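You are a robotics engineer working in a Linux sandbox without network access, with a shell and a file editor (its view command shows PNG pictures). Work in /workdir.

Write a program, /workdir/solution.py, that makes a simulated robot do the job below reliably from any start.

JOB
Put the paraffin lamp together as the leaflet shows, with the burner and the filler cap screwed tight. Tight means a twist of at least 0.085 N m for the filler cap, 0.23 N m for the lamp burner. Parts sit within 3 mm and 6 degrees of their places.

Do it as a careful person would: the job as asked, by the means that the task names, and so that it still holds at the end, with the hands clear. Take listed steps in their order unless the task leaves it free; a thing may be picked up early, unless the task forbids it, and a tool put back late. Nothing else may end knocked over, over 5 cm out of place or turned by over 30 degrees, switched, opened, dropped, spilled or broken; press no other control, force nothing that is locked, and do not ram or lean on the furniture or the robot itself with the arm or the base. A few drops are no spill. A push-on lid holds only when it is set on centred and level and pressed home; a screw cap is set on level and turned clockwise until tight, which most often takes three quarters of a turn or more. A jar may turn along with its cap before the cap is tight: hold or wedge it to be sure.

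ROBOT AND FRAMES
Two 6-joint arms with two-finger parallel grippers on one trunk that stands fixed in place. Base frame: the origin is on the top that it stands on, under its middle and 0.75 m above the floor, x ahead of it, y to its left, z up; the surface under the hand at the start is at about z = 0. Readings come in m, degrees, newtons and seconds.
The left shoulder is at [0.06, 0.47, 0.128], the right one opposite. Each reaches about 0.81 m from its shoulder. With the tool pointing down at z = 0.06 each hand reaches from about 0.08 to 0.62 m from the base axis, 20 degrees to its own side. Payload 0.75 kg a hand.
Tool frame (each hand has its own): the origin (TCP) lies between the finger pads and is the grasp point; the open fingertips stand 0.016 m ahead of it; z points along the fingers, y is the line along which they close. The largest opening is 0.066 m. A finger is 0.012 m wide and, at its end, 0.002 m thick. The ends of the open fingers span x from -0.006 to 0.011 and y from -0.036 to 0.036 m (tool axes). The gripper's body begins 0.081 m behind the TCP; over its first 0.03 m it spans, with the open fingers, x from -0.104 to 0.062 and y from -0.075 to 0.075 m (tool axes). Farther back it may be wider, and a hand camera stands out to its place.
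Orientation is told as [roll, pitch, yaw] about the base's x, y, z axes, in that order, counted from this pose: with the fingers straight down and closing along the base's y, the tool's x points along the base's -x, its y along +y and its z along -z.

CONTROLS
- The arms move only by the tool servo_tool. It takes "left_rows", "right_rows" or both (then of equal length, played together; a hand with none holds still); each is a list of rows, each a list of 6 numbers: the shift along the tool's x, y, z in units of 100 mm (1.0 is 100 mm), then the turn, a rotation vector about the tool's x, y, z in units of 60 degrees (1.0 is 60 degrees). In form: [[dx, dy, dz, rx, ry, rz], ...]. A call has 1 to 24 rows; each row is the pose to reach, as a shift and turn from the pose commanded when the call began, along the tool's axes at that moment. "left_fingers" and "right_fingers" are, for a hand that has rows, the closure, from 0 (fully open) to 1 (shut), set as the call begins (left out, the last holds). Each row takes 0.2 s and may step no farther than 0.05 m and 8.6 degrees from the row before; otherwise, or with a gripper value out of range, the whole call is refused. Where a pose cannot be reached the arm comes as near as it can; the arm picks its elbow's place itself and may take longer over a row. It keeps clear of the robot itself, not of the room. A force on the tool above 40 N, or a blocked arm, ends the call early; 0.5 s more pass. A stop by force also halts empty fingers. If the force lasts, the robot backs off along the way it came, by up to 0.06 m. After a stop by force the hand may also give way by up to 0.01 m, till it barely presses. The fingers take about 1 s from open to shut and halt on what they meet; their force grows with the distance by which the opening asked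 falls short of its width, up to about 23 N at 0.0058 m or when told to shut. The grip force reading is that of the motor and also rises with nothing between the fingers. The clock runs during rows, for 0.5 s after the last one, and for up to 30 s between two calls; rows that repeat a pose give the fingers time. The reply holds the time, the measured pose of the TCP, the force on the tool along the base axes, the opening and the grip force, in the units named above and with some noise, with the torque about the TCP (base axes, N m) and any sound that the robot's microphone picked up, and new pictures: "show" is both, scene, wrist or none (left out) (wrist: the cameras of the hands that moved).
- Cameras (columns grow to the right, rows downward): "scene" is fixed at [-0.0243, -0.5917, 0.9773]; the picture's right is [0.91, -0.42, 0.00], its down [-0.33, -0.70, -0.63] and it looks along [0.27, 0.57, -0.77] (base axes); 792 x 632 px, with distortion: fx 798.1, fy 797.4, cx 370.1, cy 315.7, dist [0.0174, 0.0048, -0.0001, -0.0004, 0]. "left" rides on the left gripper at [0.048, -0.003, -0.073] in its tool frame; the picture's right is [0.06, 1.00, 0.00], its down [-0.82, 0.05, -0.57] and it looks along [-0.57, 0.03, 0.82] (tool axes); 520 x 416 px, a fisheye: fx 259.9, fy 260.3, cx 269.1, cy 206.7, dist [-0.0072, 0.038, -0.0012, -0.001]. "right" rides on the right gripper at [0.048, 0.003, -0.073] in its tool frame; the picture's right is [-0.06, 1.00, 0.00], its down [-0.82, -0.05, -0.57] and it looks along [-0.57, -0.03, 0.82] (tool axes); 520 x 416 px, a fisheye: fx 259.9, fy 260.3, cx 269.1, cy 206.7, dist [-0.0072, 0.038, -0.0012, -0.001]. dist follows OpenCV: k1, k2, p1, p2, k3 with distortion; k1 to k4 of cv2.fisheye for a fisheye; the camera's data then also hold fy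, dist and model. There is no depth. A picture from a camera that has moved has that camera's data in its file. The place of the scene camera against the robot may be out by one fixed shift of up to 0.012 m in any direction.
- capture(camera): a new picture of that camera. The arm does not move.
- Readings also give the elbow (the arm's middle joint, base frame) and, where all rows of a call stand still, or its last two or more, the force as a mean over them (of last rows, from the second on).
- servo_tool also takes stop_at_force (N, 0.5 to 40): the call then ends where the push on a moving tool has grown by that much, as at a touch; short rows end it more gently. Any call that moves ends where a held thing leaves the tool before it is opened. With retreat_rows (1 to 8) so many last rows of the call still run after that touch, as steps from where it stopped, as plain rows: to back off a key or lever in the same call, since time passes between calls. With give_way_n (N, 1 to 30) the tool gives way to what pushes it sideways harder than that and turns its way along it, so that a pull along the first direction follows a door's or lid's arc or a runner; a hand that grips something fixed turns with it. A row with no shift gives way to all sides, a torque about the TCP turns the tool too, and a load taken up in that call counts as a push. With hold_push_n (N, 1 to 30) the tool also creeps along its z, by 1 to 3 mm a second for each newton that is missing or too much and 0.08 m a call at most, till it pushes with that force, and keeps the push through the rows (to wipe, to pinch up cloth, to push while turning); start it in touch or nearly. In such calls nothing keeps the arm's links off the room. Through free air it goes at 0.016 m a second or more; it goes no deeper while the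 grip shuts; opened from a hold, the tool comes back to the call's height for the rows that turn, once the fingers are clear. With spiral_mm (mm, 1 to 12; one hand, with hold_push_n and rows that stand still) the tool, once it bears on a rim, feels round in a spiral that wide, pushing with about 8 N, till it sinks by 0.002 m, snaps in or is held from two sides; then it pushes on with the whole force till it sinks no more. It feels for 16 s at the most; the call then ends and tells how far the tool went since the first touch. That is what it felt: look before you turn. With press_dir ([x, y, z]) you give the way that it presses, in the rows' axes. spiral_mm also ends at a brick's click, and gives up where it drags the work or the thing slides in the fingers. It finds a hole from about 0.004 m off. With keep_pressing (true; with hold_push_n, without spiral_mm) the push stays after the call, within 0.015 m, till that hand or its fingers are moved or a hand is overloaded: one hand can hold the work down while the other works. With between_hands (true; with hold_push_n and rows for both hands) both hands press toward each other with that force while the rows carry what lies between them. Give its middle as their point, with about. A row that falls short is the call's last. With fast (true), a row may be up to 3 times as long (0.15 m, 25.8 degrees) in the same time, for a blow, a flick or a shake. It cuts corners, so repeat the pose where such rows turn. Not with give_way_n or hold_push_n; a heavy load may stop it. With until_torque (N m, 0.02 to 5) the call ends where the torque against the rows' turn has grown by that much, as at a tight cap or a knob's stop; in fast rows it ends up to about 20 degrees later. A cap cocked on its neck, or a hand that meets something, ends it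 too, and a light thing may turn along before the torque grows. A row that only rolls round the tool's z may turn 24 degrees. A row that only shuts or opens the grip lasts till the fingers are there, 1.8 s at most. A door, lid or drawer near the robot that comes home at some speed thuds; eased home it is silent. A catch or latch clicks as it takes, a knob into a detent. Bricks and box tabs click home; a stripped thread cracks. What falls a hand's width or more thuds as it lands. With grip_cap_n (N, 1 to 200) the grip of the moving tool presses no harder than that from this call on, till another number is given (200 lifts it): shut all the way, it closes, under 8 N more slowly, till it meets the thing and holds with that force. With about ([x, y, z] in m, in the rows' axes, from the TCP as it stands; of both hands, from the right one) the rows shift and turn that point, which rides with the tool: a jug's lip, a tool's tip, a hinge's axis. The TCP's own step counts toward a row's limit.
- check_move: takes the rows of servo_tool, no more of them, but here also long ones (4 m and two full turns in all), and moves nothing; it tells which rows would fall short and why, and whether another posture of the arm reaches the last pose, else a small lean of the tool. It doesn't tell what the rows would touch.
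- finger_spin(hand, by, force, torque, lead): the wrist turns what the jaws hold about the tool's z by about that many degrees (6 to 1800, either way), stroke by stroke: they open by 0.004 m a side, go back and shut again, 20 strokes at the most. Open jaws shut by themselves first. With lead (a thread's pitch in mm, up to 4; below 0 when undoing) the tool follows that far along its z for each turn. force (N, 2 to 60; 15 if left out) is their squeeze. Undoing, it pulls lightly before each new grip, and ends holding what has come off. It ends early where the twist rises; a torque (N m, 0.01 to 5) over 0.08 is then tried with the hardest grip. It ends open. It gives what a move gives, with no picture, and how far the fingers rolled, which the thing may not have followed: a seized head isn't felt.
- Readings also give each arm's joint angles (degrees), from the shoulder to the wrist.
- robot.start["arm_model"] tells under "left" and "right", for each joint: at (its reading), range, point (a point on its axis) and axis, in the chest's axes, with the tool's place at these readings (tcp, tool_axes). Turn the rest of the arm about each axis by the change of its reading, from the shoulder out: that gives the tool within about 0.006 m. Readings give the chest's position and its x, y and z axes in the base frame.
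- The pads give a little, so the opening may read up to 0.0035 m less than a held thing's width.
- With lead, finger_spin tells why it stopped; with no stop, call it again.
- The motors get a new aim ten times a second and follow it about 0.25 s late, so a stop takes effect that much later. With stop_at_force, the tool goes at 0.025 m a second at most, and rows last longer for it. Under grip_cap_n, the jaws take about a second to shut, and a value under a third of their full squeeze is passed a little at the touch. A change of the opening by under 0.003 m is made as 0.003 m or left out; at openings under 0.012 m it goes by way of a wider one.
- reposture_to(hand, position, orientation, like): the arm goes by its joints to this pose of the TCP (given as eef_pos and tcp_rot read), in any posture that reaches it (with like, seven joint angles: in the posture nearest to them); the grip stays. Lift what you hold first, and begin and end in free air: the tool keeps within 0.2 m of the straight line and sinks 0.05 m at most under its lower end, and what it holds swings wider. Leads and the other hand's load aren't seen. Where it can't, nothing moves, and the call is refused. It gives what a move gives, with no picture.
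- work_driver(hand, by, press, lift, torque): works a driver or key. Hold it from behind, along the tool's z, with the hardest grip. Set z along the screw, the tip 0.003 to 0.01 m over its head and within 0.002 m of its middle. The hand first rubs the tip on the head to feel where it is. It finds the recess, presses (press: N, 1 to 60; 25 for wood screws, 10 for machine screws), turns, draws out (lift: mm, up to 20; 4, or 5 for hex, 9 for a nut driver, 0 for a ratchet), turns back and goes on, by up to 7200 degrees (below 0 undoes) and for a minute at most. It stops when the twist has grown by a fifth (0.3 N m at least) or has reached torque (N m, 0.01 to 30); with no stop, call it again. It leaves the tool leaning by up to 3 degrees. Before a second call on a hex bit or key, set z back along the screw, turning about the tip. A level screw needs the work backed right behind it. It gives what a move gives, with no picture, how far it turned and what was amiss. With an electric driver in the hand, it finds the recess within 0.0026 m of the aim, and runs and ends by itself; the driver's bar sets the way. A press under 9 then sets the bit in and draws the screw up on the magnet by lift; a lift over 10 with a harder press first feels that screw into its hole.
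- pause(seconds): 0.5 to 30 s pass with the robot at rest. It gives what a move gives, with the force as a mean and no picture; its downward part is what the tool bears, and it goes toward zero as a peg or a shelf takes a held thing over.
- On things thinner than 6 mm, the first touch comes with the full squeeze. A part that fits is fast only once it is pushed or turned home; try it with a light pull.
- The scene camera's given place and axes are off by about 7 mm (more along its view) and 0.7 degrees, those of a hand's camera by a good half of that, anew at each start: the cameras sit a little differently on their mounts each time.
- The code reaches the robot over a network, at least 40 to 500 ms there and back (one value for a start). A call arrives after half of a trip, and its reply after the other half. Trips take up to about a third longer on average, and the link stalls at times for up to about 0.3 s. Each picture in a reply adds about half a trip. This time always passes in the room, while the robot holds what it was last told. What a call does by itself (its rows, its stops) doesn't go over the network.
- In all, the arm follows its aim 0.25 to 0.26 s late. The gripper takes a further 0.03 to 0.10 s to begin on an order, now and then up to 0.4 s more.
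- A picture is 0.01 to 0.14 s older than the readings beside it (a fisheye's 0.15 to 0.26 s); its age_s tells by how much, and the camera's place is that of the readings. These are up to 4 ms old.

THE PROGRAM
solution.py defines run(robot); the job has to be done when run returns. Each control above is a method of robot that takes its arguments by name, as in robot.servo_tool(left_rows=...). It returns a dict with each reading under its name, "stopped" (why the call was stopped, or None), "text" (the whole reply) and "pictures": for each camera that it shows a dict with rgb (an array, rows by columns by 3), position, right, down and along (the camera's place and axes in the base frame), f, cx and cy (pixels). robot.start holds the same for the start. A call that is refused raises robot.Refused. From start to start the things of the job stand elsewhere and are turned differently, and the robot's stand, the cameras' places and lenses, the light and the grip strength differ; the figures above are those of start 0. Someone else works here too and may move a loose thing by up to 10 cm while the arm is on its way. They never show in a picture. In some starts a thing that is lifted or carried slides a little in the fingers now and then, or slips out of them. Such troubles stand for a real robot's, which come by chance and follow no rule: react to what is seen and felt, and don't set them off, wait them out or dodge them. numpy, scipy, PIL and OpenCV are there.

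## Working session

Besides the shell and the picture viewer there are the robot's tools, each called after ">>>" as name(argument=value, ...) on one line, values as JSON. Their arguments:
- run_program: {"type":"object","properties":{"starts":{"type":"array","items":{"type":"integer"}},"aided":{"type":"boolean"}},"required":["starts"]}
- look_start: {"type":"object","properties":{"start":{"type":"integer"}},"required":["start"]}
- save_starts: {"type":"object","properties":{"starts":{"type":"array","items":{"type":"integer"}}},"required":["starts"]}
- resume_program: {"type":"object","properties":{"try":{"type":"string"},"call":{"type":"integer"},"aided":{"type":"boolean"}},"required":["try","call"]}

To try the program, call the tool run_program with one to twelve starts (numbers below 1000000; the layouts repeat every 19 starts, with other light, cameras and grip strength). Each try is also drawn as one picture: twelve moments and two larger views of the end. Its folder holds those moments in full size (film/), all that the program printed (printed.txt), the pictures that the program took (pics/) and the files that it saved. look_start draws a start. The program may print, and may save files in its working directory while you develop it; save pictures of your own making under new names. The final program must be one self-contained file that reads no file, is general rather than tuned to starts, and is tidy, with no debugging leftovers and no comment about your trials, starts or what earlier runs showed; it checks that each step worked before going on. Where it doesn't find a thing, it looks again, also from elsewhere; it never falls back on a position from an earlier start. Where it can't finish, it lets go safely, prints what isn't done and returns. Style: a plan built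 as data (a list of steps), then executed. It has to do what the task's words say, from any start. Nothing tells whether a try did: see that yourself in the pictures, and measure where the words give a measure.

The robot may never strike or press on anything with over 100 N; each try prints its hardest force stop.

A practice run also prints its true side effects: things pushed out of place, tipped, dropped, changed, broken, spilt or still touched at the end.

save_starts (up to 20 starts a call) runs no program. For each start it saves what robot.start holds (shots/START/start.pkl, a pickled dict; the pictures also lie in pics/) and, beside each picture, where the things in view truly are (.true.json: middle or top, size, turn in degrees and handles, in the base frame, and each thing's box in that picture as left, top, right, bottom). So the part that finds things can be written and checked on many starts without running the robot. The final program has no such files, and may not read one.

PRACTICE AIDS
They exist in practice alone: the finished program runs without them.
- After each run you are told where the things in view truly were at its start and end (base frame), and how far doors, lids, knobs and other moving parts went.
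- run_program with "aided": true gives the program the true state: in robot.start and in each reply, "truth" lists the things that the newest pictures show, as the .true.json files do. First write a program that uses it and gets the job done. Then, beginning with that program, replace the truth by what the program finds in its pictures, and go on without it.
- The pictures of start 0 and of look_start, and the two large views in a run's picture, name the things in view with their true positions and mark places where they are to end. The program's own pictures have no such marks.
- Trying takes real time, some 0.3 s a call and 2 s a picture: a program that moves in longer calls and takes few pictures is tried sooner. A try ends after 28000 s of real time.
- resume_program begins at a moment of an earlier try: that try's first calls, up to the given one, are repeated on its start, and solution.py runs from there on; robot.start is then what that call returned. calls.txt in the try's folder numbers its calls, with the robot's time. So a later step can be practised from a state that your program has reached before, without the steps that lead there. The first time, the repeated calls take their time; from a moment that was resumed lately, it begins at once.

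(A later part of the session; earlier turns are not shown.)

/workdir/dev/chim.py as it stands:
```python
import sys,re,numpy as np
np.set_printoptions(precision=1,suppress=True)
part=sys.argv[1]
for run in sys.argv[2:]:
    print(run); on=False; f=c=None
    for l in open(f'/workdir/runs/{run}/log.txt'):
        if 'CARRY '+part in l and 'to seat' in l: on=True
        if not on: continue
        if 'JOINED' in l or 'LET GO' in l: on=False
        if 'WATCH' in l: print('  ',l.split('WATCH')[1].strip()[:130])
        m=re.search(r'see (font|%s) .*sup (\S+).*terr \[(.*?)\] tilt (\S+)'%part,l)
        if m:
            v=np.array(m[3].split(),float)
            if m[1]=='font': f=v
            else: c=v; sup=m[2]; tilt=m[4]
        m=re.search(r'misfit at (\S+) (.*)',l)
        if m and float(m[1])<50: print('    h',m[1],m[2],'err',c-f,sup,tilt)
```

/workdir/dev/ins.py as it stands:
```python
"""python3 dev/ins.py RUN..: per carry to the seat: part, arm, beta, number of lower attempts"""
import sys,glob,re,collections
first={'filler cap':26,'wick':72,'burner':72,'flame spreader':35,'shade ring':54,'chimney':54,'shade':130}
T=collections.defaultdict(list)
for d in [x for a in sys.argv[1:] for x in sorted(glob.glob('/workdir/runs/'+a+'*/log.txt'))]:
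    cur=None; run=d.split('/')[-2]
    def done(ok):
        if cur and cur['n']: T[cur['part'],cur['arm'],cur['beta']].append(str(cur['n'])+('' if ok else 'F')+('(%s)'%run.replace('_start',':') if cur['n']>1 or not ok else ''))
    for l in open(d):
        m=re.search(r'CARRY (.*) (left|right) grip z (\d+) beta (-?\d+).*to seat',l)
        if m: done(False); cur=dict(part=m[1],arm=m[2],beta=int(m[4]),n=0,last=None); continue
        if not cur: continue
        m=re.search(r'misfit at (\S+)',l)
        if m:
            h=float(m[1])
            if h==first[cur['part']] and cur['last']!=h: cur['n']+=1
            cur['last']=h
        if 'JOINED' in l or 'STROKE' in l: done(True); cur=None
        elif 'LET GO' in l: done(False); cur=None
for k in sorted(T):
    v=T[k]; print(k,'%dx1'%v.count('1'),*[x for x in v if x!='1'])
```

```bash
cd /workdir && python3 dev/chim.py chimney 046_start246 046_start251 046_start253 046_start255 046_start236 046_start256 | grep -v "h 0 " | cut -c1-110
```

```text
046_start246
   (array([-209.6,  -82.4,   55.1]), array([ 95. ,  11.1,  90. , -45.1,  67.3,  85.5])) own [-28.7  77.  210.1
    h 20 [ 1.8 -1.5  0.2] [-0.   1.8] err [ 0.3 -0.4  1. ] 0.58 0/0
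    h 9 [1.6 6.6 0.7] [ 1.  -1.2] err [0.6 0.1 1.2] 0.58 0/0
    h 20 [ 0.5 -0.5  0.1] [0.5 0.1] err [-0.3 -0.3  1. ] 0.60 0/0
    h 9 [0.2 1.2 0.1] [ 0.  -0.2] err [ 0.2 -0.7  0.7] 0.59 0/0
046_start251
   (array([-135.1, -139.9,   44.8]), array([ 77.8,  -3. , 110. , -30.3,  39.1,  50.3])) own [-27.7  55.5 203.9
    h 20 [ 1.3 -1.7  0.3] [ 1.1 -0.7] err [1.5 0.7 0.8] 0.60 1/1
    h 9 [1.4 6.3 0.6] [1.4 0.5] err [1.2 0.3 0.9] 0.59 0/1
    h 20 [ 0.5 -0.5  0.7] [ 0.3 -0.4] err [1.9 1.4 1. ] 0.58 1/1
    h 9 [0.4 0.3 0.4] [-0.2  0.3] err [0.6 1.3 0.8] 0.58 1/1
046_start253
   (array([-102.4, -166. ,   44.6]), array([ 71.2,  -6.4, 113.7, -12.9,  30.7,  20.6])) own [-37.4  66.  214.8
    h 20 [ 1.5 -2.   0.6] [1.5 0.4] err [0.2 0.3 0.6] 0.55 1/1
    h 9 [1.3 6.6 1. ] [1.2 0.5] err [0.8 0.5 1. ] 0.55 1/1
    h 20 [ 2.1 -1.8  0.6] [1.9 0.9] err [0.5 1.4 1.7] 0.55 1/1
    h 20 [ 0.1 -0.8  0.2] [ 0.1 -0. ] err [-0.1  1.8  0.7] 0.54 0/1
    h 9 [0.2 2.5 0.2] [-0.2 -0.1] err [0.4 1.5 1. ] 0.54 0/1
046_start255
   (array([-104.7, -165.1,   45.1]), array([ 72.1,  -5. , 112.1, -16.2,  33.3,  20. ])) own [-30.   55.4 211.5
    h 20 [ 0.8 -0.   0.2] [-0.1  0.8] err [0.6 0.2 1.4] 0.60 0/1
    h 9 [1.4 6.9 0.9] [ 1.3 -0.3] err [0.8 0.7 1.4] 0.57 1/1
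    h 20 [ 0.8 -0.1  0.3] [0.6 0.5] err [1.1 0.3 1.4] 0.59 1/1
    h 9 [0.2 3.  0.1] [-0.2 -0. ] err [1.  0.2 1.5] 0.59 0/1
046_start236
   (array([-179.7,   73.8,   44.2]), array([ 90. ,  -4. , 110.6, -41.9,  61.3,  83.2])) own [-33.4 -86.5 158.4
    h 20 [3.4 1.3 0.4] [-3.4  0.4] err [-1.   0.6  1.9] 0.57 1/1
    h 20 [0.8 0.2 0.3] [-0.2 -0.7] err [-1.3  0.6  1.7] 0.59 0/0
    h 9 [4.5 7.2 1. ] [-4.1  1.8] err [-1.9  0.6  1.7] 0.56 1/1
    h 20 [ 1.  -1.6  0.8] [0.1 1. ] err [-0.7  0.3  1.9] 0.60 1/1
    h 9 [ 0.6 -1.7  0.2] [ 0.6 -0.1] err [-1.1 -0.2  0.8] 0.58 0/0
046_start256
   (array([-161.3,  109.3,   43.6]), array([ 86.2,  -8.8, 116.4, -44.2,  48.4,  70. ])) own [-38.  -77.5 156.5
    h 20 [1.7 1.5 0.5] [-1.4  0.9] err [-1.6  1.   2. ] 0.58 1/1
    h 9 [3.  6.8 0.4] [-2.9  0.5] err [-1.2  0.2  1.3] 0.61 1/1
    h 20 [1.7 2.3 0.9] [-1.4  0.9] err [-1.7  1.1  1.8] 0.57 1/1
    h 9 [1.  1.8 0.1] [-0.9 -0.5] err [-1.7  1.3  1.3] 0.60 0/0
```

```bash
cd /workdir && cat mk.sh && ls src old && awk 'length>120 {print FILENAME": "FNR}' src/*.py; wc -l src/*.py
```

```text
#!/bin/sh
# ./mk.sh [dbg]  builds solution.py from src/ (with dev/dbg.py appended if asked)
cd /workdir; cat src/*.py > solution.py; for x in "$@"; do cat dev/$x.py >> solution.py; done; python3 -c "import solution"
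old:
sol_028.py
sol_030.py
sol_031.py
sol_033.py
sol_034.py
sol_037.py
sol_039.py
sol_040_clean.py
sol_042_dbg.py
src1
src_036
src_044

src:
10_geom.py
20_kin.py
30_shapes.py
35_robot_shapes.py
37_part_shapes.py
40_view.py
45_belief.py
50_find.py
55_parts.py
60_arm.py
70_room.py
80_planner.py
90_skills.py
   130 src/10_geom.py
   105 src/20_kin.py
   160 src/30_shapes.py
    37 src/35_robot_shapes.py
    30 src/37_part_shapes.py
   238 src/40_view.py
   107 src/45_belief.py
   265 src/50_find.py
    77 src/55_parts.py
   136 src/60_arm.py
   241 src/70_room.py
   191 src/80_planner.py
   398 src/90_skills.py
  2115 total
```

```bash
cd /workdir && cat src/90_skills.py
```

```text
# ---------------------------------------------------------------- the plan

# Heights are in mm. `seat` is where the part's foot ends on the font, `stops` are the heights above the seat at
# which it is lined up on the way down, `aim` is the height to which the hand then leads it, and `rest` is how
# far above the seat it stays until it is screwed.
PutOn = namedtuple("PutOn", "part seat stops aim rest")
# `tips` is the fingertips' height above the part's foot, and `sink` how far they may slide down before they could
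# rub on the font. `press` keeps the font from turning (N), and `twist` is the least at which the part is tight (N m).
Screw = namedtuple("Screw", "part seat tips sink press twist")

PLAN = [
    PutOn("filler cap", (52, 0, 109), (26, 15), 2.5, 5),
    Screw("filler cap", (52, 0, 109), 6, 4, 4, 0.085),
    PutOn("wick", (0, 0, 108), (72, 61, 50, 14), -2.5, 0),
    PutOn("burner", (0, 0, 108), (72, 48, 37, 13), 1.5, 4),
    Screw("burner", (0, 0, 108.3), 39, 12, 12, 0.23),
    PutOn("flame spreader", (0, 0, 145), (35, 24, 13), -2.5, 0),
    PutOn("shade ring", (0, 0, 142), (54, 20, 9), 0.5, 0),
    PutOn("chimney", (0, 0, 142), (54, 20, 9), -2.5, 0),
    PutOn("shade", (0, 0, 161), (130, 62, 14, 4), -2.5, 0),
]

# Tries at leading a part in: how far the hands' places are doubted (mm), whether the other hand then looks from a
# new side, and how far beside the seat the part is aimed (mm).
ATTEMPTS = [(3, False, (0, 0)), (5, False, (0, 0)), (3, True, (0, 0)), (0, False, (0.8, 0)),
            (3, True, (-0.4, 0.7)), (0, False, (-0.4, -0.7))]


class Gauge:
    """Follows the twist while a part is screwed on; the wrist's own friction is what it reads most of the time.

    A stroke binds where the twist is well over the one asked for; short strokes in fresh grips must confirm that.
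    """

    def __init__(self, step):
        self.step, self.press, self.readings = step, step.press, []
        self.turned, self.binds, self.twist = 0.0, 0, 0.0

    def stroke(self, arm, span, height):
        """Turn the part, gripped at this height, by up to an angle; returns how far the hand has turned."""
        step, turned, twists, sunk = self.step, 0.0, [0.0], 0.0
        span, stride = (min(span, 40 * DEG), 5) if self.binds else (span, 20 if self.turned else 3)
        firm = 1.25 if self.turned < 1200 * DEG else 1.05
        arm.press(self.press)
        while span - turned > 2 * DEG and sunk < step.sink and twists[-1] < firm:
            turn = min(span - turned, stride * DEG)
            self.readings.append(arm.roll(turn))
            twists.append((self.readings[-1] - min(np.median(self.readings), 0.08)) / step.twist)
            turned, sunk = turned + turn, (height - arm.pose.p[2]) / MM
            stride = 7 if self.binds or twists[-1] * step.twist > 0.06 else 20
        arm.relax()
        if sunk < step.sink:
            self.binds = self.binds + (twists[-1] >= firm) if max(twists) > 0.6 else 0
        self.press = np.clip(self.press + (sunk < step.sink / 2) - (sunk > step.sink), step.press - 3, step.press + 1)
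        self.turned, self.twist = self.turned + turned, twists[-1] * step.twist
        return turned


class Fitter:
    """Carries out the steps of the plan."""

    PATIENCE = 6

    def __init__(self, robot):
        self.room = Room(robot)
        self.belief, self.lamp = self.room.belief, self.room.lamp
        self.grip, self.origin, self.tried = None, None, []
        self.mishaps = Trouble, robot.Refused, np.linalg.LinAlgError

    def seat(self, step, height=0.0):
        return self.lamp.pose * Pose((step.seat + EZ * height) * MM)

    def misfit(self, step, part, height):
        """How far the part is beside and above a height over its seat (mm), and how much it leans (degrees)."""
        pose = self.seat(step, height).inv() * part.pose
        return norm(pose.p[:2]) / MM, pose.p[2] / MM, angle(pose.z, EZ) / DEG

    def see(self, views, body, shift, turn):
        """Follow a body that may have moved a little (mm, degrees) in these pictures; the lamp may be hidden."""
        if body is self.lamp:
            self.belief.loosen(body, spread([shift, shift, 0.1], [0.1, 0.1, turn]))
        else:
            self.belief.loosen(body, spread(shift, turn, body.state.R @ body.middle))
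        support = self.room.fit(views, body)
        if support is None and body is self.lamp:
            return
        if support is not None and support < 0.3:
            self.belief.loosen(body, spread([5, 5, 1], [1, 1, 5]) if body is self.lamp else spread(4, 6))
            support = self.room.fit(views, body)
        if support is not None and support < 0.42 and body.parent in self.room.arms:
            support = self.slid(views, body, max(support + 0.08, 0.4)) or support
        if not support or support < 0.3:
            raise Trouble(f"the {body.name} isn't where it should be")

    def slid(self, views, part, least):
        """Look for a held part lower down in the fingers; returns the share of its edges found there, if enough."""
        before, down = part.state, -part.parent.pose.R[2]
        wider = spread(1, [1, 8, 1], PADS - before.p) + np.pad(np.outer(down, down) * (7 * MM) ** 2, (0, 3))
        self.belief.loosen(part, wider)
        for depth in np.arange(5 * MM, part.solids[0].size, 12 * MM):
            part.state = before.shifted(down * depth)
            support = self.room.fit(views, part, least)
            if support and support >= least:
                return support
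        part.state = before
        self.belief.loosen(part, -wider)

    def pick(self, carry):
        """Take the part and lift it; tells False instead if a close look shows it the other way round."""
        room, part, arm, grip = self.room, carry.part, carry.arm, carry.grip
        planned = part.pose
        hold = planned.inv() * carry.taking
        room.go(arm, arm.solve(backed(carry.taking, LOOK_BACK)), grip.width + PLAY)
        for back in (25 * MM, 0):
            view = room.view(arm)
            room.fit([view], room.board)
            room.check(view)
            self.see([view], part, 1, 0.5)
            if norm(part.pose.p - planned.p) > 15 * MM:
                raise Trouble(f"the {part.name} has moved")
            if part.reverse([view], room.things(part)):
                self.belief.reset(part, resting(part, room.board, 3))
                return False
            goal = backed(aligned(planned, part.pose) * hold, back)
            arm.glide(goal)
        arm.settle(goal, MM)
        arm.shut(part.squeeze)
        if not -5 * MM < arm.opening - grip.width < 3 * MM:
            raise Trouble(f"the fingers missed the {part.name}")
        seen, self.origin = arm.pose.inv() * part.pose, part.pose
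        part.state, part.parent, arm.held, self.grip = aligned(seen, grip.tool.inv()), arm, part, grip
        self.belief.reset(part, spread(1.5, 2, PADS - part.state.p))
        arm.glide(arm.pose.shifted(EZ * carry.start.lift), learn=False)
        self.see([room.view(arm)], part, 0.5, 1)
        return True

    def steer(self, arm, pose, settle=True):
        """Bring the held part onto this pose."""
        goal = aligned(arm.held.pose, pose) * arm.held.state.inv()
        arm.glide(goal, 0.3 if norm(goal.p - arm.pose.p) > 25 * MM else 0.12, learn=False)
        if settle:
            arm.settle(goal)

    def release(self, arm, onto=None):
        part = arm.held
        arm.relax()
        arm.open(self.grip.width + PLAY)
        part.state, part.parent, arm.held = (onto.pose.inv() if onto else Pose()) * part.pose, onto, None
        self.belief.reset(part, spread(1.2, 1.5, part.state.R @ part.middle))
        arm.glide(backed(arm.pose, 15 * MM), 0.15, learn=False)
        with suppress(Trouble):
            arm.glide(backed(arm.pose, 45 * MM), 0.5)

    def leave(self, carry):
        """Set the held part down on the table."""
        room, arm, part = self.room, carry.arm, carry.part
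        room.go(arm, arm.solve(carry.leaving.shifted(EZ * LIFT)))
        for height in (8 * MM, -1.5 * MM):
            view = room.view(arm)
            room.fit([view], room.board)
            with suppress(Trouble):
                self.see([view], part, 0.5, 1)
            self.steer(arm, carry.end.pose.shifted(EZ * height), height > 0)
        self.release(arm)
        self.see([room.view(arm)], part, 2, 2)
        part.state = set_down(part, part.pose.R, part.pose(part.middle), room.board)
        self.belief.reset(part, resting(part, room.board, 3))

    def watch(self, arm, postures, target, anew=False):
        """Have the other hand look on from the side, or else the scene camera; returns the eyes to use."""
        room, other = self.room, self.room.other(arm)
        try:
            room.go(other, vantage(room, other, arm, postures + [arm.q], target, anew), WIDEST)
        except Trouble:
            room.visit(other, PARK)
            return [arm, None]
        return [arm, other]

    def look(self, eyes, part, doubt=0):
        """Follow the lamp and the part; with doubt (mm), the hands may be that far from where they seem to be."""
        views, shift = [self.room.view(eye) for eye in eyes], 1 if doubt else 0.5
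        for body, turn, arms in ((self.lamp, shift, self.room.arms), (part, 1.5 * shift, eyes[:1])):
            for arm in arms:
                self.belief.doubt(arm, doubt)
            self.see(views, body, shift, turn)

    def lower(self, step, arm, eyes, aside):
        """Lead the held part down onto its seat; tells whether it went in."""
        part = arm.held
        beside, start, _ = self.misfit(step, part, 0)
        for height in [stop for stop in step.stops if stop < start + 8 or beside > 4]:
            self.steer(arm, self.seat(step, height).shifted(aside), False)
            for _ in range(3):
                self.look(eyes, part)
                beside, above, lean = self.misfit(step, part, height)
                if above > 5 and height < step.stops[0]:
                    return False
                self.steer(arm, self.seat(step, height).shifted(aside))
                if beside < 2 and lean < 2.5:
                    break
            if beside > 2:
                return False
        for last in (False, False, True):
            self.steer(arm, self.seat(step, step.aim).shifted(aside), False)
            self.look(eyes, part)
            beside, above, lean = self.misfit(step, part, step.rest)
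            if last or beside < 1.5 or max(above, lean) > 3:
                return self.sits(step, part, step.rest, 3 if step.rest else 6)
            self.steer(arm, self.seat(step, step.rest + 3).shifted(aside))

    def sits(self, step, part, height, high=3):
        beside, above, lean = self.misfit(step, part, height)
        return beside < 2.8 and above < high and lean < max(1.5 * high, 0.11 / part.solids[0].size)

    def choose(self, step, part):
        """The next carry, and whether it ends on the seat; a part that is hemmed in is first given room."""
        planner, above = Planner(self.room, part, self.tried), self.seat(step, step.stops[0]).p[2]
        start = Site(planner, part.pose, max(LIFT, above - part.pose.p[2]) if part.pose.p[2] > 0.08 else LIFT)
        seat = Site(planner, self.seat(step, step.rest), (step.stops[0] - step.rest) * MM)
        cost, carry = planner.toward(start, seat)
        if cost == np.inf:
            near = [other for other in self.room.parts.values()
                    if other.state and gaps(part.pose(part.points), placed([other])).min() < 0.09]
            cost, carry = cheapest([(0, other) for other in near],
                                   lambda _, other: Planner(self.room, other, self.tried).aside())
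        if cost == np.inf:
            raise Trouble(f"no hand can bring the {part.name} to its place")
        self.tried += [carry.taking, carry.leaving]
        return carry, carry.end is seat

    def put_on(self, step):
        room, part = self.room, self.room.parts[step.part]
        for _ in range(6):
            room.park()
            if not part.state:
                raise Trouble(f"the {part.name} is not in sight")
            view = room.view()
            room.fit([view], room.board)
            room.check(view)
            carry, last = self.choose(step, part)
            if self.pick(carry):
                if last:
                    return self.insert(step, part, carry)
                self.leave(carry)
        raise Trouble(f"the {part.name} doesn't come to hand")

    def insert(self, step, part, carry):
        room, arm = self.room, carry.arm
        ways = carry.end.ways(carry.leaving)
        hover = aligned(ways[1] * part.state, self.seat(step, step.stops[0] + 5)) * part.state.inv()
        room.go(arm, arm.solve(hover if arm.solve(hover) is not None else ways[1]))
        self.see([room.view(arm), room.view()], self.lamp, 1.5, 1.5)
        postures, target = [arm.solve(ways[i], 8 * DEG) for i in (1, 0, 2)], self.seat(step, step.stops[1]).p
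        eyes = self.watch(arm, postures, target)
        for doubt, anew, aside in ATTEMPTS:
            self.look(eyes, part, doubt)
            if anew:
                eyes = self.watch(arm, postures, target, anew)
                self.look(eyes, part)
            if self.lower(step, arm, eyes, np.r_[aside, 0] * MM):
                break
            arm.glide(arm.pose.shifted(EZ * (self.seat(step, step.stops[0]).p - part.pose.p)), learn=False)
        else:
            raise Trouble(f"the {part.name} doesn't go in")
        self.release(arm, self.lamp)
        part.state = aligned(part.state, Pose(np.r_[part.state.p[:2], (step.seat[2] + step.rest) * MM]))
        self.look(eyes, part)
        if not self.sits(step, part, step.rest):
            raise Trouble(f"the {part.name} doesn't sit right")
        if not step.rest:
            self.join(step, part)

    def join(self, step, part):
        """From now on the part belongs to the lamp."""
        pose, (beside, above, lean) = part.state, self.misfit(step, part, 0)
        print(f"{part.name}: in place within {np.hypot(beside, above):.1f} mm and {lean:.1f} degrees")
        self.lamp.solids = self.lamp.solids + [solid.moved(aligned(pose, Pose(pose.p))) for solid in part.solids]
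        del self.room.parts[part.name]

    def stroke(self, step, part, width):
        """The arm that can turn the part farthest in one go, and the tool's poses on the seat, 5 degrees apart."""
        best = None, []
        for arm in self.room.arms:
            space, holds, last = self.room.space(arm, but=[part], beside=[]), [], None
            for heading in np.arange(720, 0, -5) * DEG:
                hold = Pose(EZ * (step.tips + 15.5) * MM, rz(heading) @ DOWN)
                q = arm.solve(self.seat(step, 5) * hold, slack=-5 * DEG)
                if q is None or space.clearance(q, width)[0] < 6 * MM or holds and travel(q, last) > 0.03:
                    holds = []
                else:
                    holds, last = holds + [hold], q
                    best = (arm, holds) if len(best[1]) < len(holds) < 52 else best
        if len(best[1]) < 9:
            raise Trouble(f"no hand can turn the {part.name}")
        return best

    def screw(self, step):
        room, part = self.room, self.room.parts[step.part]
        if not part.parent or self.misfit(step, part, 0)[0] > 6:
            self.put_on(PLAN[PLAN.index(step) - 1])
        width = part.pinches[0, 2]
        arm, holds = self.stroke(step, part, width + 10 * MM)
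        postures = [arm.solve(self.seat(step, 5) * hold) for hold in holds]
        eyes = self.watch(arm, [postures[0], postures[len(holds) // 2], *postures[::-4]], self.seat(step, 15).p)
        room.go(arm, arm.solve(self.seat(step, 45) * holds[0]), width + 10 * MM)
        gauge = Gauge(step)
        self.look(eyes, part)
        while gauge.binds < (3 if self.misfit(step, part, 0)[1] < 1 else 5):
            if gauge.turned > 1800 * DEG:
                raise Trouble(f"the {part.name} doesn't get tight")
            # The pads' middle lies off the wrist's axis: they grip best there, but only a short stroke allows it.
            hold = holds[0] * Pose([-PADS[0] if gauge.binds else 0, 0, 0])
            goal = self.lamp.pose * Pose(np.r_[part.state.p[:2], max(part.state.p[2], step.seat[2] * MM)]) * hold
            arm.glide(goal)
            arm.settle(goal, 0.7 * MM)
            arm.shut(part.squeeze)
            if abs(arm.opening - width) > 4 * MM:
                raise Trouble(f"the fingers missed the {part.name}")
            turned = gauge.stroke(arm, 5 * DEG * (len(holds) - 1), goal.p[2])
            arm.open(width + 10 * MM)
            clear = goal.p + 2 * part.middle + EZ * (3 - step.tips) * MM
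            arm.glide(arm.pose.shifted(EZ * (clear - arm.pose.p)), learn=False)
            arm.roll(-turned)
            part.state = Pose(part.state(part.middle) - part.middle)
            self.belief.reset(part, spread([0.3, 0.3, 1], 0.1))
            self.look(eyes, part)
        arm.glide(backed(arm.pose, 35 * MM), learn=False)
        if not self.sits(step, part, 0, high=2):
            raise Trouble(f"the {part.name} is stuck before its seat")
        print(f"{part.name}: tight at {gauge.twist:.2f} N m after {gauge.turned / DEG:.0f} degrees")
        self.join(step, part)

    def still_has(self, arm, step):
        """Tell whether the arm still has its part; one that has slipped out is taken to lie below the fingers."""
        part = arm.held
        if part and arm.opening < max(self.grip.width - 9.5 * MM, 0.5 * MM):
            if part.name == step.part and self.misfit(step, part, 0)[0] < 70:
                part.state, part.parent = Pose(step.seat * np.array(MM)), self.lamp
            else:
                part.state, part.parent = set_down(part, part.pose.R, part.pose(part.middle), self.room.board), None
            arm.held = None
        return arm.held is not None

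    def let_go(self, step):
        """Set down what is held, straight back if it lay right below, and draw the hands back and up."""
        room = self.room
        for arm in room.arms:
            arm.sync()
        for arm in room.arms:
            if self.still_has(arm, step):
                if abs(self.origin.z[2]) < 0.5 and norm(arm.held.pose.p - self.origin.p - EZ * LIFT) < 10 * MM:
                    self.steer(arm, self.origin.shifted(EZ * 2 * MM), False)
                    self.release(arm)
                else:
                    room.update(self.lamp)
                    room.rise(arm)
            if self.still_has(arm, step):
                room.visit(room.other(arm), PARK)
                carry = Planner(room, arm.held, self.tried).rest_for(arm, self.grip, self.origin)
                self.tried.append(carry.leaving)
                self.leave(carry)
            if room.clutter and room.space(arm).clearance(arm.q, arm.opening)[0] < 10 * MM:
                arm.open(max(arm.opening + PLAY / 2, self.grip.width + PLAY if self.grip else 0))
                with suppress(Trouble):
                    arm.glide(backed(arm.pose, 50 * MM), learn=False)
            room.rise(arm)

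    def run(self):
        """Do the steps in their order, looking afresh after any trouble; returns those left undone."""
        room, todo, troubles, lost = self.room, list(PLAN), 0, True
        while todo and troubles < self.PATIENCE:
            step = todo[0]
            try:
                if lost:
                    self.let_go(step)
                    room.locate()
                    lost = False
                (self.screw if isinstance(step, Screw) else self.put_on)(step)
                todo, troubles, self.tried = todo[1:], 0, []
            except self.mishaps as trouble:
                print(f"{step.part}: {trouble}")
                troubles, lost = troubles + 1, True
        for _ in range(3):
            with suppress(*self.mishaps):
                self.let_go(step)
                room.park()
                break
        return todo


def run(robot):
    todo = Fitter(robot).run()
    for step in todo:
        print(f"Not done: {'screw tight' if isinstance(step, Screw) else 'put on'} the {step.part}")
    if not todo:
        print("The lamp is put together.")
```

```bash
cd /workdir && export OMP_NUM_THREADS=1; for r in 042 045 046; do echo == $r; python3 dev/ins.py $r | tail -15; done
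```

```text
== 042
('burner', 'right', 23) 0x1 1F(042:215) 1F(042:218)
('burner', 'right', 34) 1x1
('chimney', 'left', 23) 6x1 1F(042:217) 1F(042:227)
('filler cap', 'left', -11) 0x1 1F(042:208)
('filler cap', 'left', 11) 2x1 1F(042:217) 1F(042:220) 1F(042:227)
('filler cap', 'left', 23) 0x1 1F(042:218)
('filler cap', 'right', 11) 3x1 1F(042:215) 2(042:218)
('flame spreader', 'left', -56) 1x1 1F(042:217)
('flame spreader', 'left', 11) 3x1 1F(042:227)
('flame spreader', 'right', 23) 2x1
('shade', 'left', 34) 6x1 1F(042:208) 1F(042:215) 1F(042:218) 1F(042:220)
('shade ring', 'left', 0) 3x1
('shade ring', 'left', 11) 1x1
('shade ring', 'right', 11) 2x1 1F(042:208) 1F(042:215) 1F(042:218) 1F(042:220)
('wick', 'left', 11) 6x1 1F(042:217) 1F(042:227)
== 045
('filler cap', 'right', -56) 0x1 3(045:245)
('filler cap', 'right', 23) 1x1
('flame spreader', 'left', -68) 0x1 3(045:254)
('flame spreader', 'left', 11) 0x1 3(045:245) 3(045:257)
('flame spreader', 'right', 23) 0x1 3(045:249) 3(045:250) 3(045:252) 3(045:259)
('flame spreader', 'right', 34) 0x1 3(045:247)
('shade', 'left', 23) 3x1
('shade', 'left', 34) 5x1
('shade ring', 'right', 11) 5x1
('shade ring', 'right', 23) 3x1
('wick', 'left', -90) 0x1 3(045:259)
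('wick', 'left', -79) 0x1 3(045:250)
('wick', 'left', 0) 0x1 3(045:245) 3(045:247) 3(045:257)
('wick', 'left', 11) 0x1 3(045:252) 3(045:254)
('wick', 'right', 23) 0x1 3(045:249)
== 046
('flame spreader', 'left', -11) 1x1
('flame spreader', 'left', 11) 2x1
('flame spreader', 'right', -68) 1x1
('flame spreader', 'right', -45) 1x1
('flame spreader', 'right', 23) 1x1
('flame spreader', 'right', 45) 1x1
('shade', 'left', 34) 7x1
('shade', 'right', 45) 1x1
('shade ring', 'right', 11) 8x1
('wick', 'left', -90) 1x1
('wick', 'left', -79) 0x1 2(046:239)
('wick', 'left', 11) 3x1
('wick', 'right', 23) 1x1
('wick', 'right', 56) 1x1
('wick', 'right', 90) 1x1
```

```bash
cd /workdir && cat src/60_arm.py src/55_parts.py; cat dev/chim.py
```

```text
# ---------------------------------------------------------------- moving an arm

class Trouble(Exception):
    """A step did not go as planned."""


class Arm(Kinematics):
    """An arm with its readings; its moves make up for the sag and friction of the joints."""

    STIFFNESS = np.array([2.5, 4, 5.5, 1.2, 2, 0.25]) / DEG

    def __init__(self, robot, side, listener):
        self.robot, self.side, self.listener = robot, side, listener
        model = robot.start["arm_model"][side]
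        signs = np.array([-1, 1, 1, -1, 1, -1.0]) if model["axis"][0][2] < 0 else np.ones(6)
        super().__init__(np.array(model["point"][1]) + np.round(robot.start["chest position"], 3), signs)
        self.take(robot.start)
        self.camera = Body("camera", [], self.reading.inv() * camera_pose(robot.start["pictures"][side]), self)
        self.mirror = np.array([1, np.sign(self.shoulder[1]), 1])
        self.aim, self.way, self.learned = self.q, np.zeros(6), np.zeros((2, 6))
        self.held = None

    def take(self, reply):
        self.reply, self.opening = reply, reply[self.side + "_opening"]
        self.reading = Pose(reply[self.side + "_eef_pos"],
                            Rotation.from_euler("xyz", reply[self.side + "_tcp_rot"], degrees=True).as_matrix() @ DOWN)
        coarse = np.delete(reply[self.side + "_joint angles"], 2) * DEG
        fine = self.solve_read(self.reading)
        self.q = fine if fine is not None and np.abs(fine - coarse).max() < 0.4 * DEG else coarse

    def sync(self):
        """Command the pose that the arm has, so that the command is known."""
        here, read = self.q, [list(self.reply[self.side + name]) for name in ("_eef_pos", "_tcp_rot", "_joint angles")]
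        with suppress(self.robot.Refused):
            self.listener(self.robot.reposture_to(hand=self.side, position=read[0], orientation=read[1], like=read[2]))
        self.aim, self.way, self.learned = here, np.zeros(6), np.zeros((2, 6))

    def send(self, aims, width=None, **options):
        """Command these joint angles, one row each."""
        if width is not None:
            options[self.side + "_fingers"] = float(np.clip(1 - width / WIDEST, 0, 1))
        legs = [(a, b, self.read(a).to(self.read(b))) for a, b in pairwise([self.aim, *aims])]
        aims = np.vstack([np.linspace(a, b, int(max(norm(way[:3]) / (45 * MM), norm(way[3:]) / (8 * DEG))) + 2)[1:]
                          for a, b, way in legs])
        for part in np.array_split(aims, (len(aims) + 23) // 24):
            start = self.read(self.aim).inv()
            steps = [start * self.read(aim) for aim in part]
            rows = [np.r_[step.p * 10, log(step.R) / DEG / 60].tolist() for step in steps]
            reply = self.robot.servo_tool(**{self.side + "_rows": rows}, **options)
            self.listener(reply)
            self.aim = part[-1]
            if reply["stopped"] or "out of reach" in reply["text"]:
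                self.sync()
                raise Trouble(f"the {self.side} arm stopped: {reply['stopped'] or 'out of reach'}")

    def lead(self, q, way):
        """How far the command must lie beyond q for joints that move this way."""
        load = self.gravity(q)
        sag = np.array([0, 0.15 + 0.13 * load[1], 0.4, 0, 0.6 * load[4], 0]) * DEG
        drag = np.array([0.16, 0.25 + 0.1 * abs(load[1]), 0.45, 0.12, 0.22, 0.17]) * DEG
        return way * drag - sag + self.learned[0] + way * self.learned[1]

    def follow(self, path, pace=1.0, learn=True, **options):
        """Go through these joint readings; pace 1 is about 0.13 m/s."""
        stations = [self.q]
        for q in path:
            span = np.abs(q - stations[-1])
            size = max(span @ [0.6, 0.6, 0.45, 0.15, 0.2, 0] / (32 * MM), norm(span) / (5 * DEG))
            stations += list(np.linspace(stations[-1], q, int(size / pace) + 2)[1:])
        if pace > 0.3:
            stations[-1:] = [stations[-1] + (stations[-2] - stations[-1]) * left for left in (0.4, 0.1, 0)]
        aims, last = [], self.q
        for q in stations[1:]:
            moves = np.abs(q - last) > 0.03 * DEG
            self.way, last = np.where(moves, np.sign(q - last), self.way), np.where(moves, q, last)
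            aims.append(q + self.lead(q, self.way))
        self.send(aims + aims[-1:], **options)
        if learn:
            miss = np.clip(path[-1] - self.q, -0.5 * DEG, 0.5 * DEG)
            self.learned += [0.35 * miss, 0.3 * miss * self.way]

    def glide(self, goal, pace=0.3, **options):
        """Move the tool along a straight line."""
        start = self.pose
        way = start.to(goal)
        parts = np.linspace(0, 1, int(max(norm(way[:3]) / (15 * MM), norm(way[3:]) / (4 * DEG))) + 2)[1:]
        path = [self.solve(start.nudged(way * part), slack=3 * DEG) for part in parts]
        if any(q is None for q in path) or np.abs(np.diff([self.q] + path, axis=0)).max() > 30 * DEG:
            raise Trouble(f"the {self.side} arm can't go straight on")
        self.follow(path, pace, **options)

    def settle(self, goal, within=0.6 * MM):
        """Try again till the tool is at its goal; the height counts for less."""
        for attempt in range(7):
            if norm(self.reply[self.side + "_ft_force"]) > 27:
                raise Trouble(f"something is in the {self.side} hand's way")
            miss = self.pose.to(goal)
            if norm(miss[:2]) < within and abs(miss[2]) < 1.5 * MM and norm(miss[3:]) < 0.6 * DEG:
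                return
            self.glide(goal, learn=attempt < 3)

    def solids(self, q=None):
        chain = self.true_chain(self.q if q is None else q)
        return finger_solids(chain[0], self.opening) + link_solids(*chain)

    def fingers(self):
        lines = [(FINGER_LINES + EY * self.opening / 2) * [1, side, 1] for side in (-1, 1)]
        return Body("fingers", [Lines(np.vstack(lines))], Pose(), self)

    def open(self, width):
        self.send([self.aim] * 3, width)

    def shut(self, force):
        self.send([self.aim] * 7, 0, grip_cap_n=force)

    def press(self, force):
        """Bear straight down from where the tool rests."""
        tool, at, axes = self.chain(self.q)
        torque = np.cross(axes, tool.p - at) @ (-force * EZ)
        self.way = np.r_[np.clip(torque[:5] / 0.5, -1, 1), self.way[5]]
        aim = np.r_[(self.q + self.lead(self.q, self.way) + torque / self.STIFFNESS)[:5], self.aim[5]]
        self.send([*np.linspace(self.aim, aim, 5)[1:], aim])

    def relax(self):
        """Stop pushing, and stay."""
        self.way = np.zeros(6)
        self.send(np.linspace(self.aim, self.q + self.lead(self.q, self.way), 4)[1:])

    def roll(self, turn):
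        """Turn the tool about its z; returns the twist (N m) that then holds against a clockwise turn."""
        end = self.aim + np.eye(6)[5] * self.signs[5] * turn
        self.way[5] = np.sign(end[5] - self.aim[5])
        self.send([end, end])
        return self.reply[self.side + "_moment"][2]


# ---------------------------------------------------------------- the parts, and how to hold them

Grip = namedtuple("Grip", "tool width cost")
PLAY = 12 * MM


@cache
def finger_points():
    """Points of the shut fingers, and the side to which each one opens."""
    points = [(side, solid.surface(6 * MM if solid.corners[:, 2].max() > 0 else 12 * MM)) for side, solid in FINGERS]
    return np.vstack([X for _, X in points]), np.concatenate([[side] * len(X) for side, X in points])


def fingers_at(opening):
    X, sides = finger_points()
    return X + np.outer(sides, EY * min(opening, WIDEST) / 2)


class Part(Body):
    """A loose thing, with the tilts (degrees) at which it can rest and the force (N) to hold it with.

    Its pinches, the best first, tell where the pads may lie: off its axis, above its foot, and how far apart (mm).
    """

    def __init__(self, name, solids, tilts, squeeze=0, pinches=()):
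        super().__init__(name, solids)
        self.tilts, self.squeeze, self.pinches = tilts, squeeze, np.array(pinches) * MM

    @cached_property
    def grips(self):
        """The tool's poses on the part at which only the pads touch it."""
        grips, solids = [], [(solid, Pose()) for solid in self.solids if isinstance(solid, Lathe)]
        for (rank, (aside, height, width)), lean in product(enumerate(self.pinches), np.arange(-180, 180, 11.25)):
            R = tool_axes(0, lean * DEG)
            tool = Pose([0, aside, height] - R @ PADS, R)
            shut = tool(fingers_at(width + 4 * MM))
            coming = np.vstack([backed(tool, way)(fingers_at(width + PLAY)) for way in np.arange(8) * 10 * MM])
            palm = gaps(self.points, [(solid, tool) for solid in PALM]).min()
            if gaps(shut, solids).min() > 0.8 * MM and gaps(coming, solids).min() > 1.5 * MM and palm > 10 * MM:
                grips.append(Grip(tool, width, 0.15 * rank + 0.25 * (lean / 45) ** 2))
        return grips

    def reverse(self, views, others):
        """Turn the pose end over end if the pictures ask for it; tells whether they did."""
        return False


class Cap(Part):
    """Its outline is the same both ways up: only the hollow at its foot tells the ends apart."""

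    RINGS = np.array([[rz(turn)[:, 0] * radius for turn in np.arange(24) * 15 * DEG] for radius in (6.3, 10.3)]) * MM

    def reverse(self, views, others):
        turned, ends = self.pose * Pose(2 * self.middle, DOWN), [(0.5 / MM, False)]
        for view, end in product(views, (self.pose, turned)):
            to, X = end.p - view.camera.pose.p, end(self.RINGS)
            seen = view.sees(X[1], placed(others))
            if seen.mean() > 0.7:
                inner, outer = np.log(sample(view.rgb, view.project(X)).sum(-1))
                hollow = np.median(np.abs(inner - outer)[seen]) > 0.16
                ends.append((view.f[0] * (to @ end.z) / (to @ to), hollow == (end is turned)))
        if max(ends)[1]:
            self.state = self.state * Pose(2 * self.middle, DOWN)
        return max(ends)[1]


def make_parts():
    return {part.name: part for part in (
        Cap("filler cap", CAP, (0, 90, 180), 40, [(0, 5.5, 24.4), (0, 8, 24.4)]),
        Part("wick", WICK, (0, 90, 180), 11, [(0, 40, 29.8), (0, 27, 29.8)]),
        Part("burner", BURNER, (0, 74, 108, 180), 22, [(0, 42.5, 57.6), (0, 45, 57.6), (0, 14, 50.6)]),
        Part("flame spreader", SPREADER, (0, 90, 180), 14, [(0, 26, 24)]),
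        Part("shade ring", RING, (0, 180), 200, [(65.8, 14, 10), (-65.8, 14, 10)]),
        Part("chimney", CHIMNEY, (0, 96, 180), 24, [(0, 112, 39.2), (0, 100, 39.2), (0, 44, 57.6), (0, 8, 50)]),
        Part("shade", SHADE, (0, 180), 200, [(0, 70, 59.6), (0, 72.5, 59.6)]))}
import sys,re,numpy as np
np.set_printoptions(precision=1,suppress=True)
part=sys.argv[1]
for run in sys.argv[2:]:
    print(run); on=False; f=c=None
    for l in open(f'/workdir/runs/{run}/log.txt'):
        if 'CARRY '+part in l and 'to seat' in l: on=True
        if not on: continue
        if 'JOINED' in l or 'LET GO' in l: on=False
        if 'WATCH' in l: print('  ',l.split('WATCH')[1].strip()[:130])
        m=re.search(r'see (font|%s) .*sup (\S+).*terr \[(.*?)\] tilt (\S+)'%part,l)
        if m:
            v=np.array(m[3].split(),float)
            if m[1]=='font': f=v
            else: c=v; sup=m[2]; tilt=m[4]
        m=re.search(r'misfit at (\S+) (.*)',l)
        if m and float(m[1])<50: print('    h',m[1],m[2],'err',c-f,sup,tilt)
```

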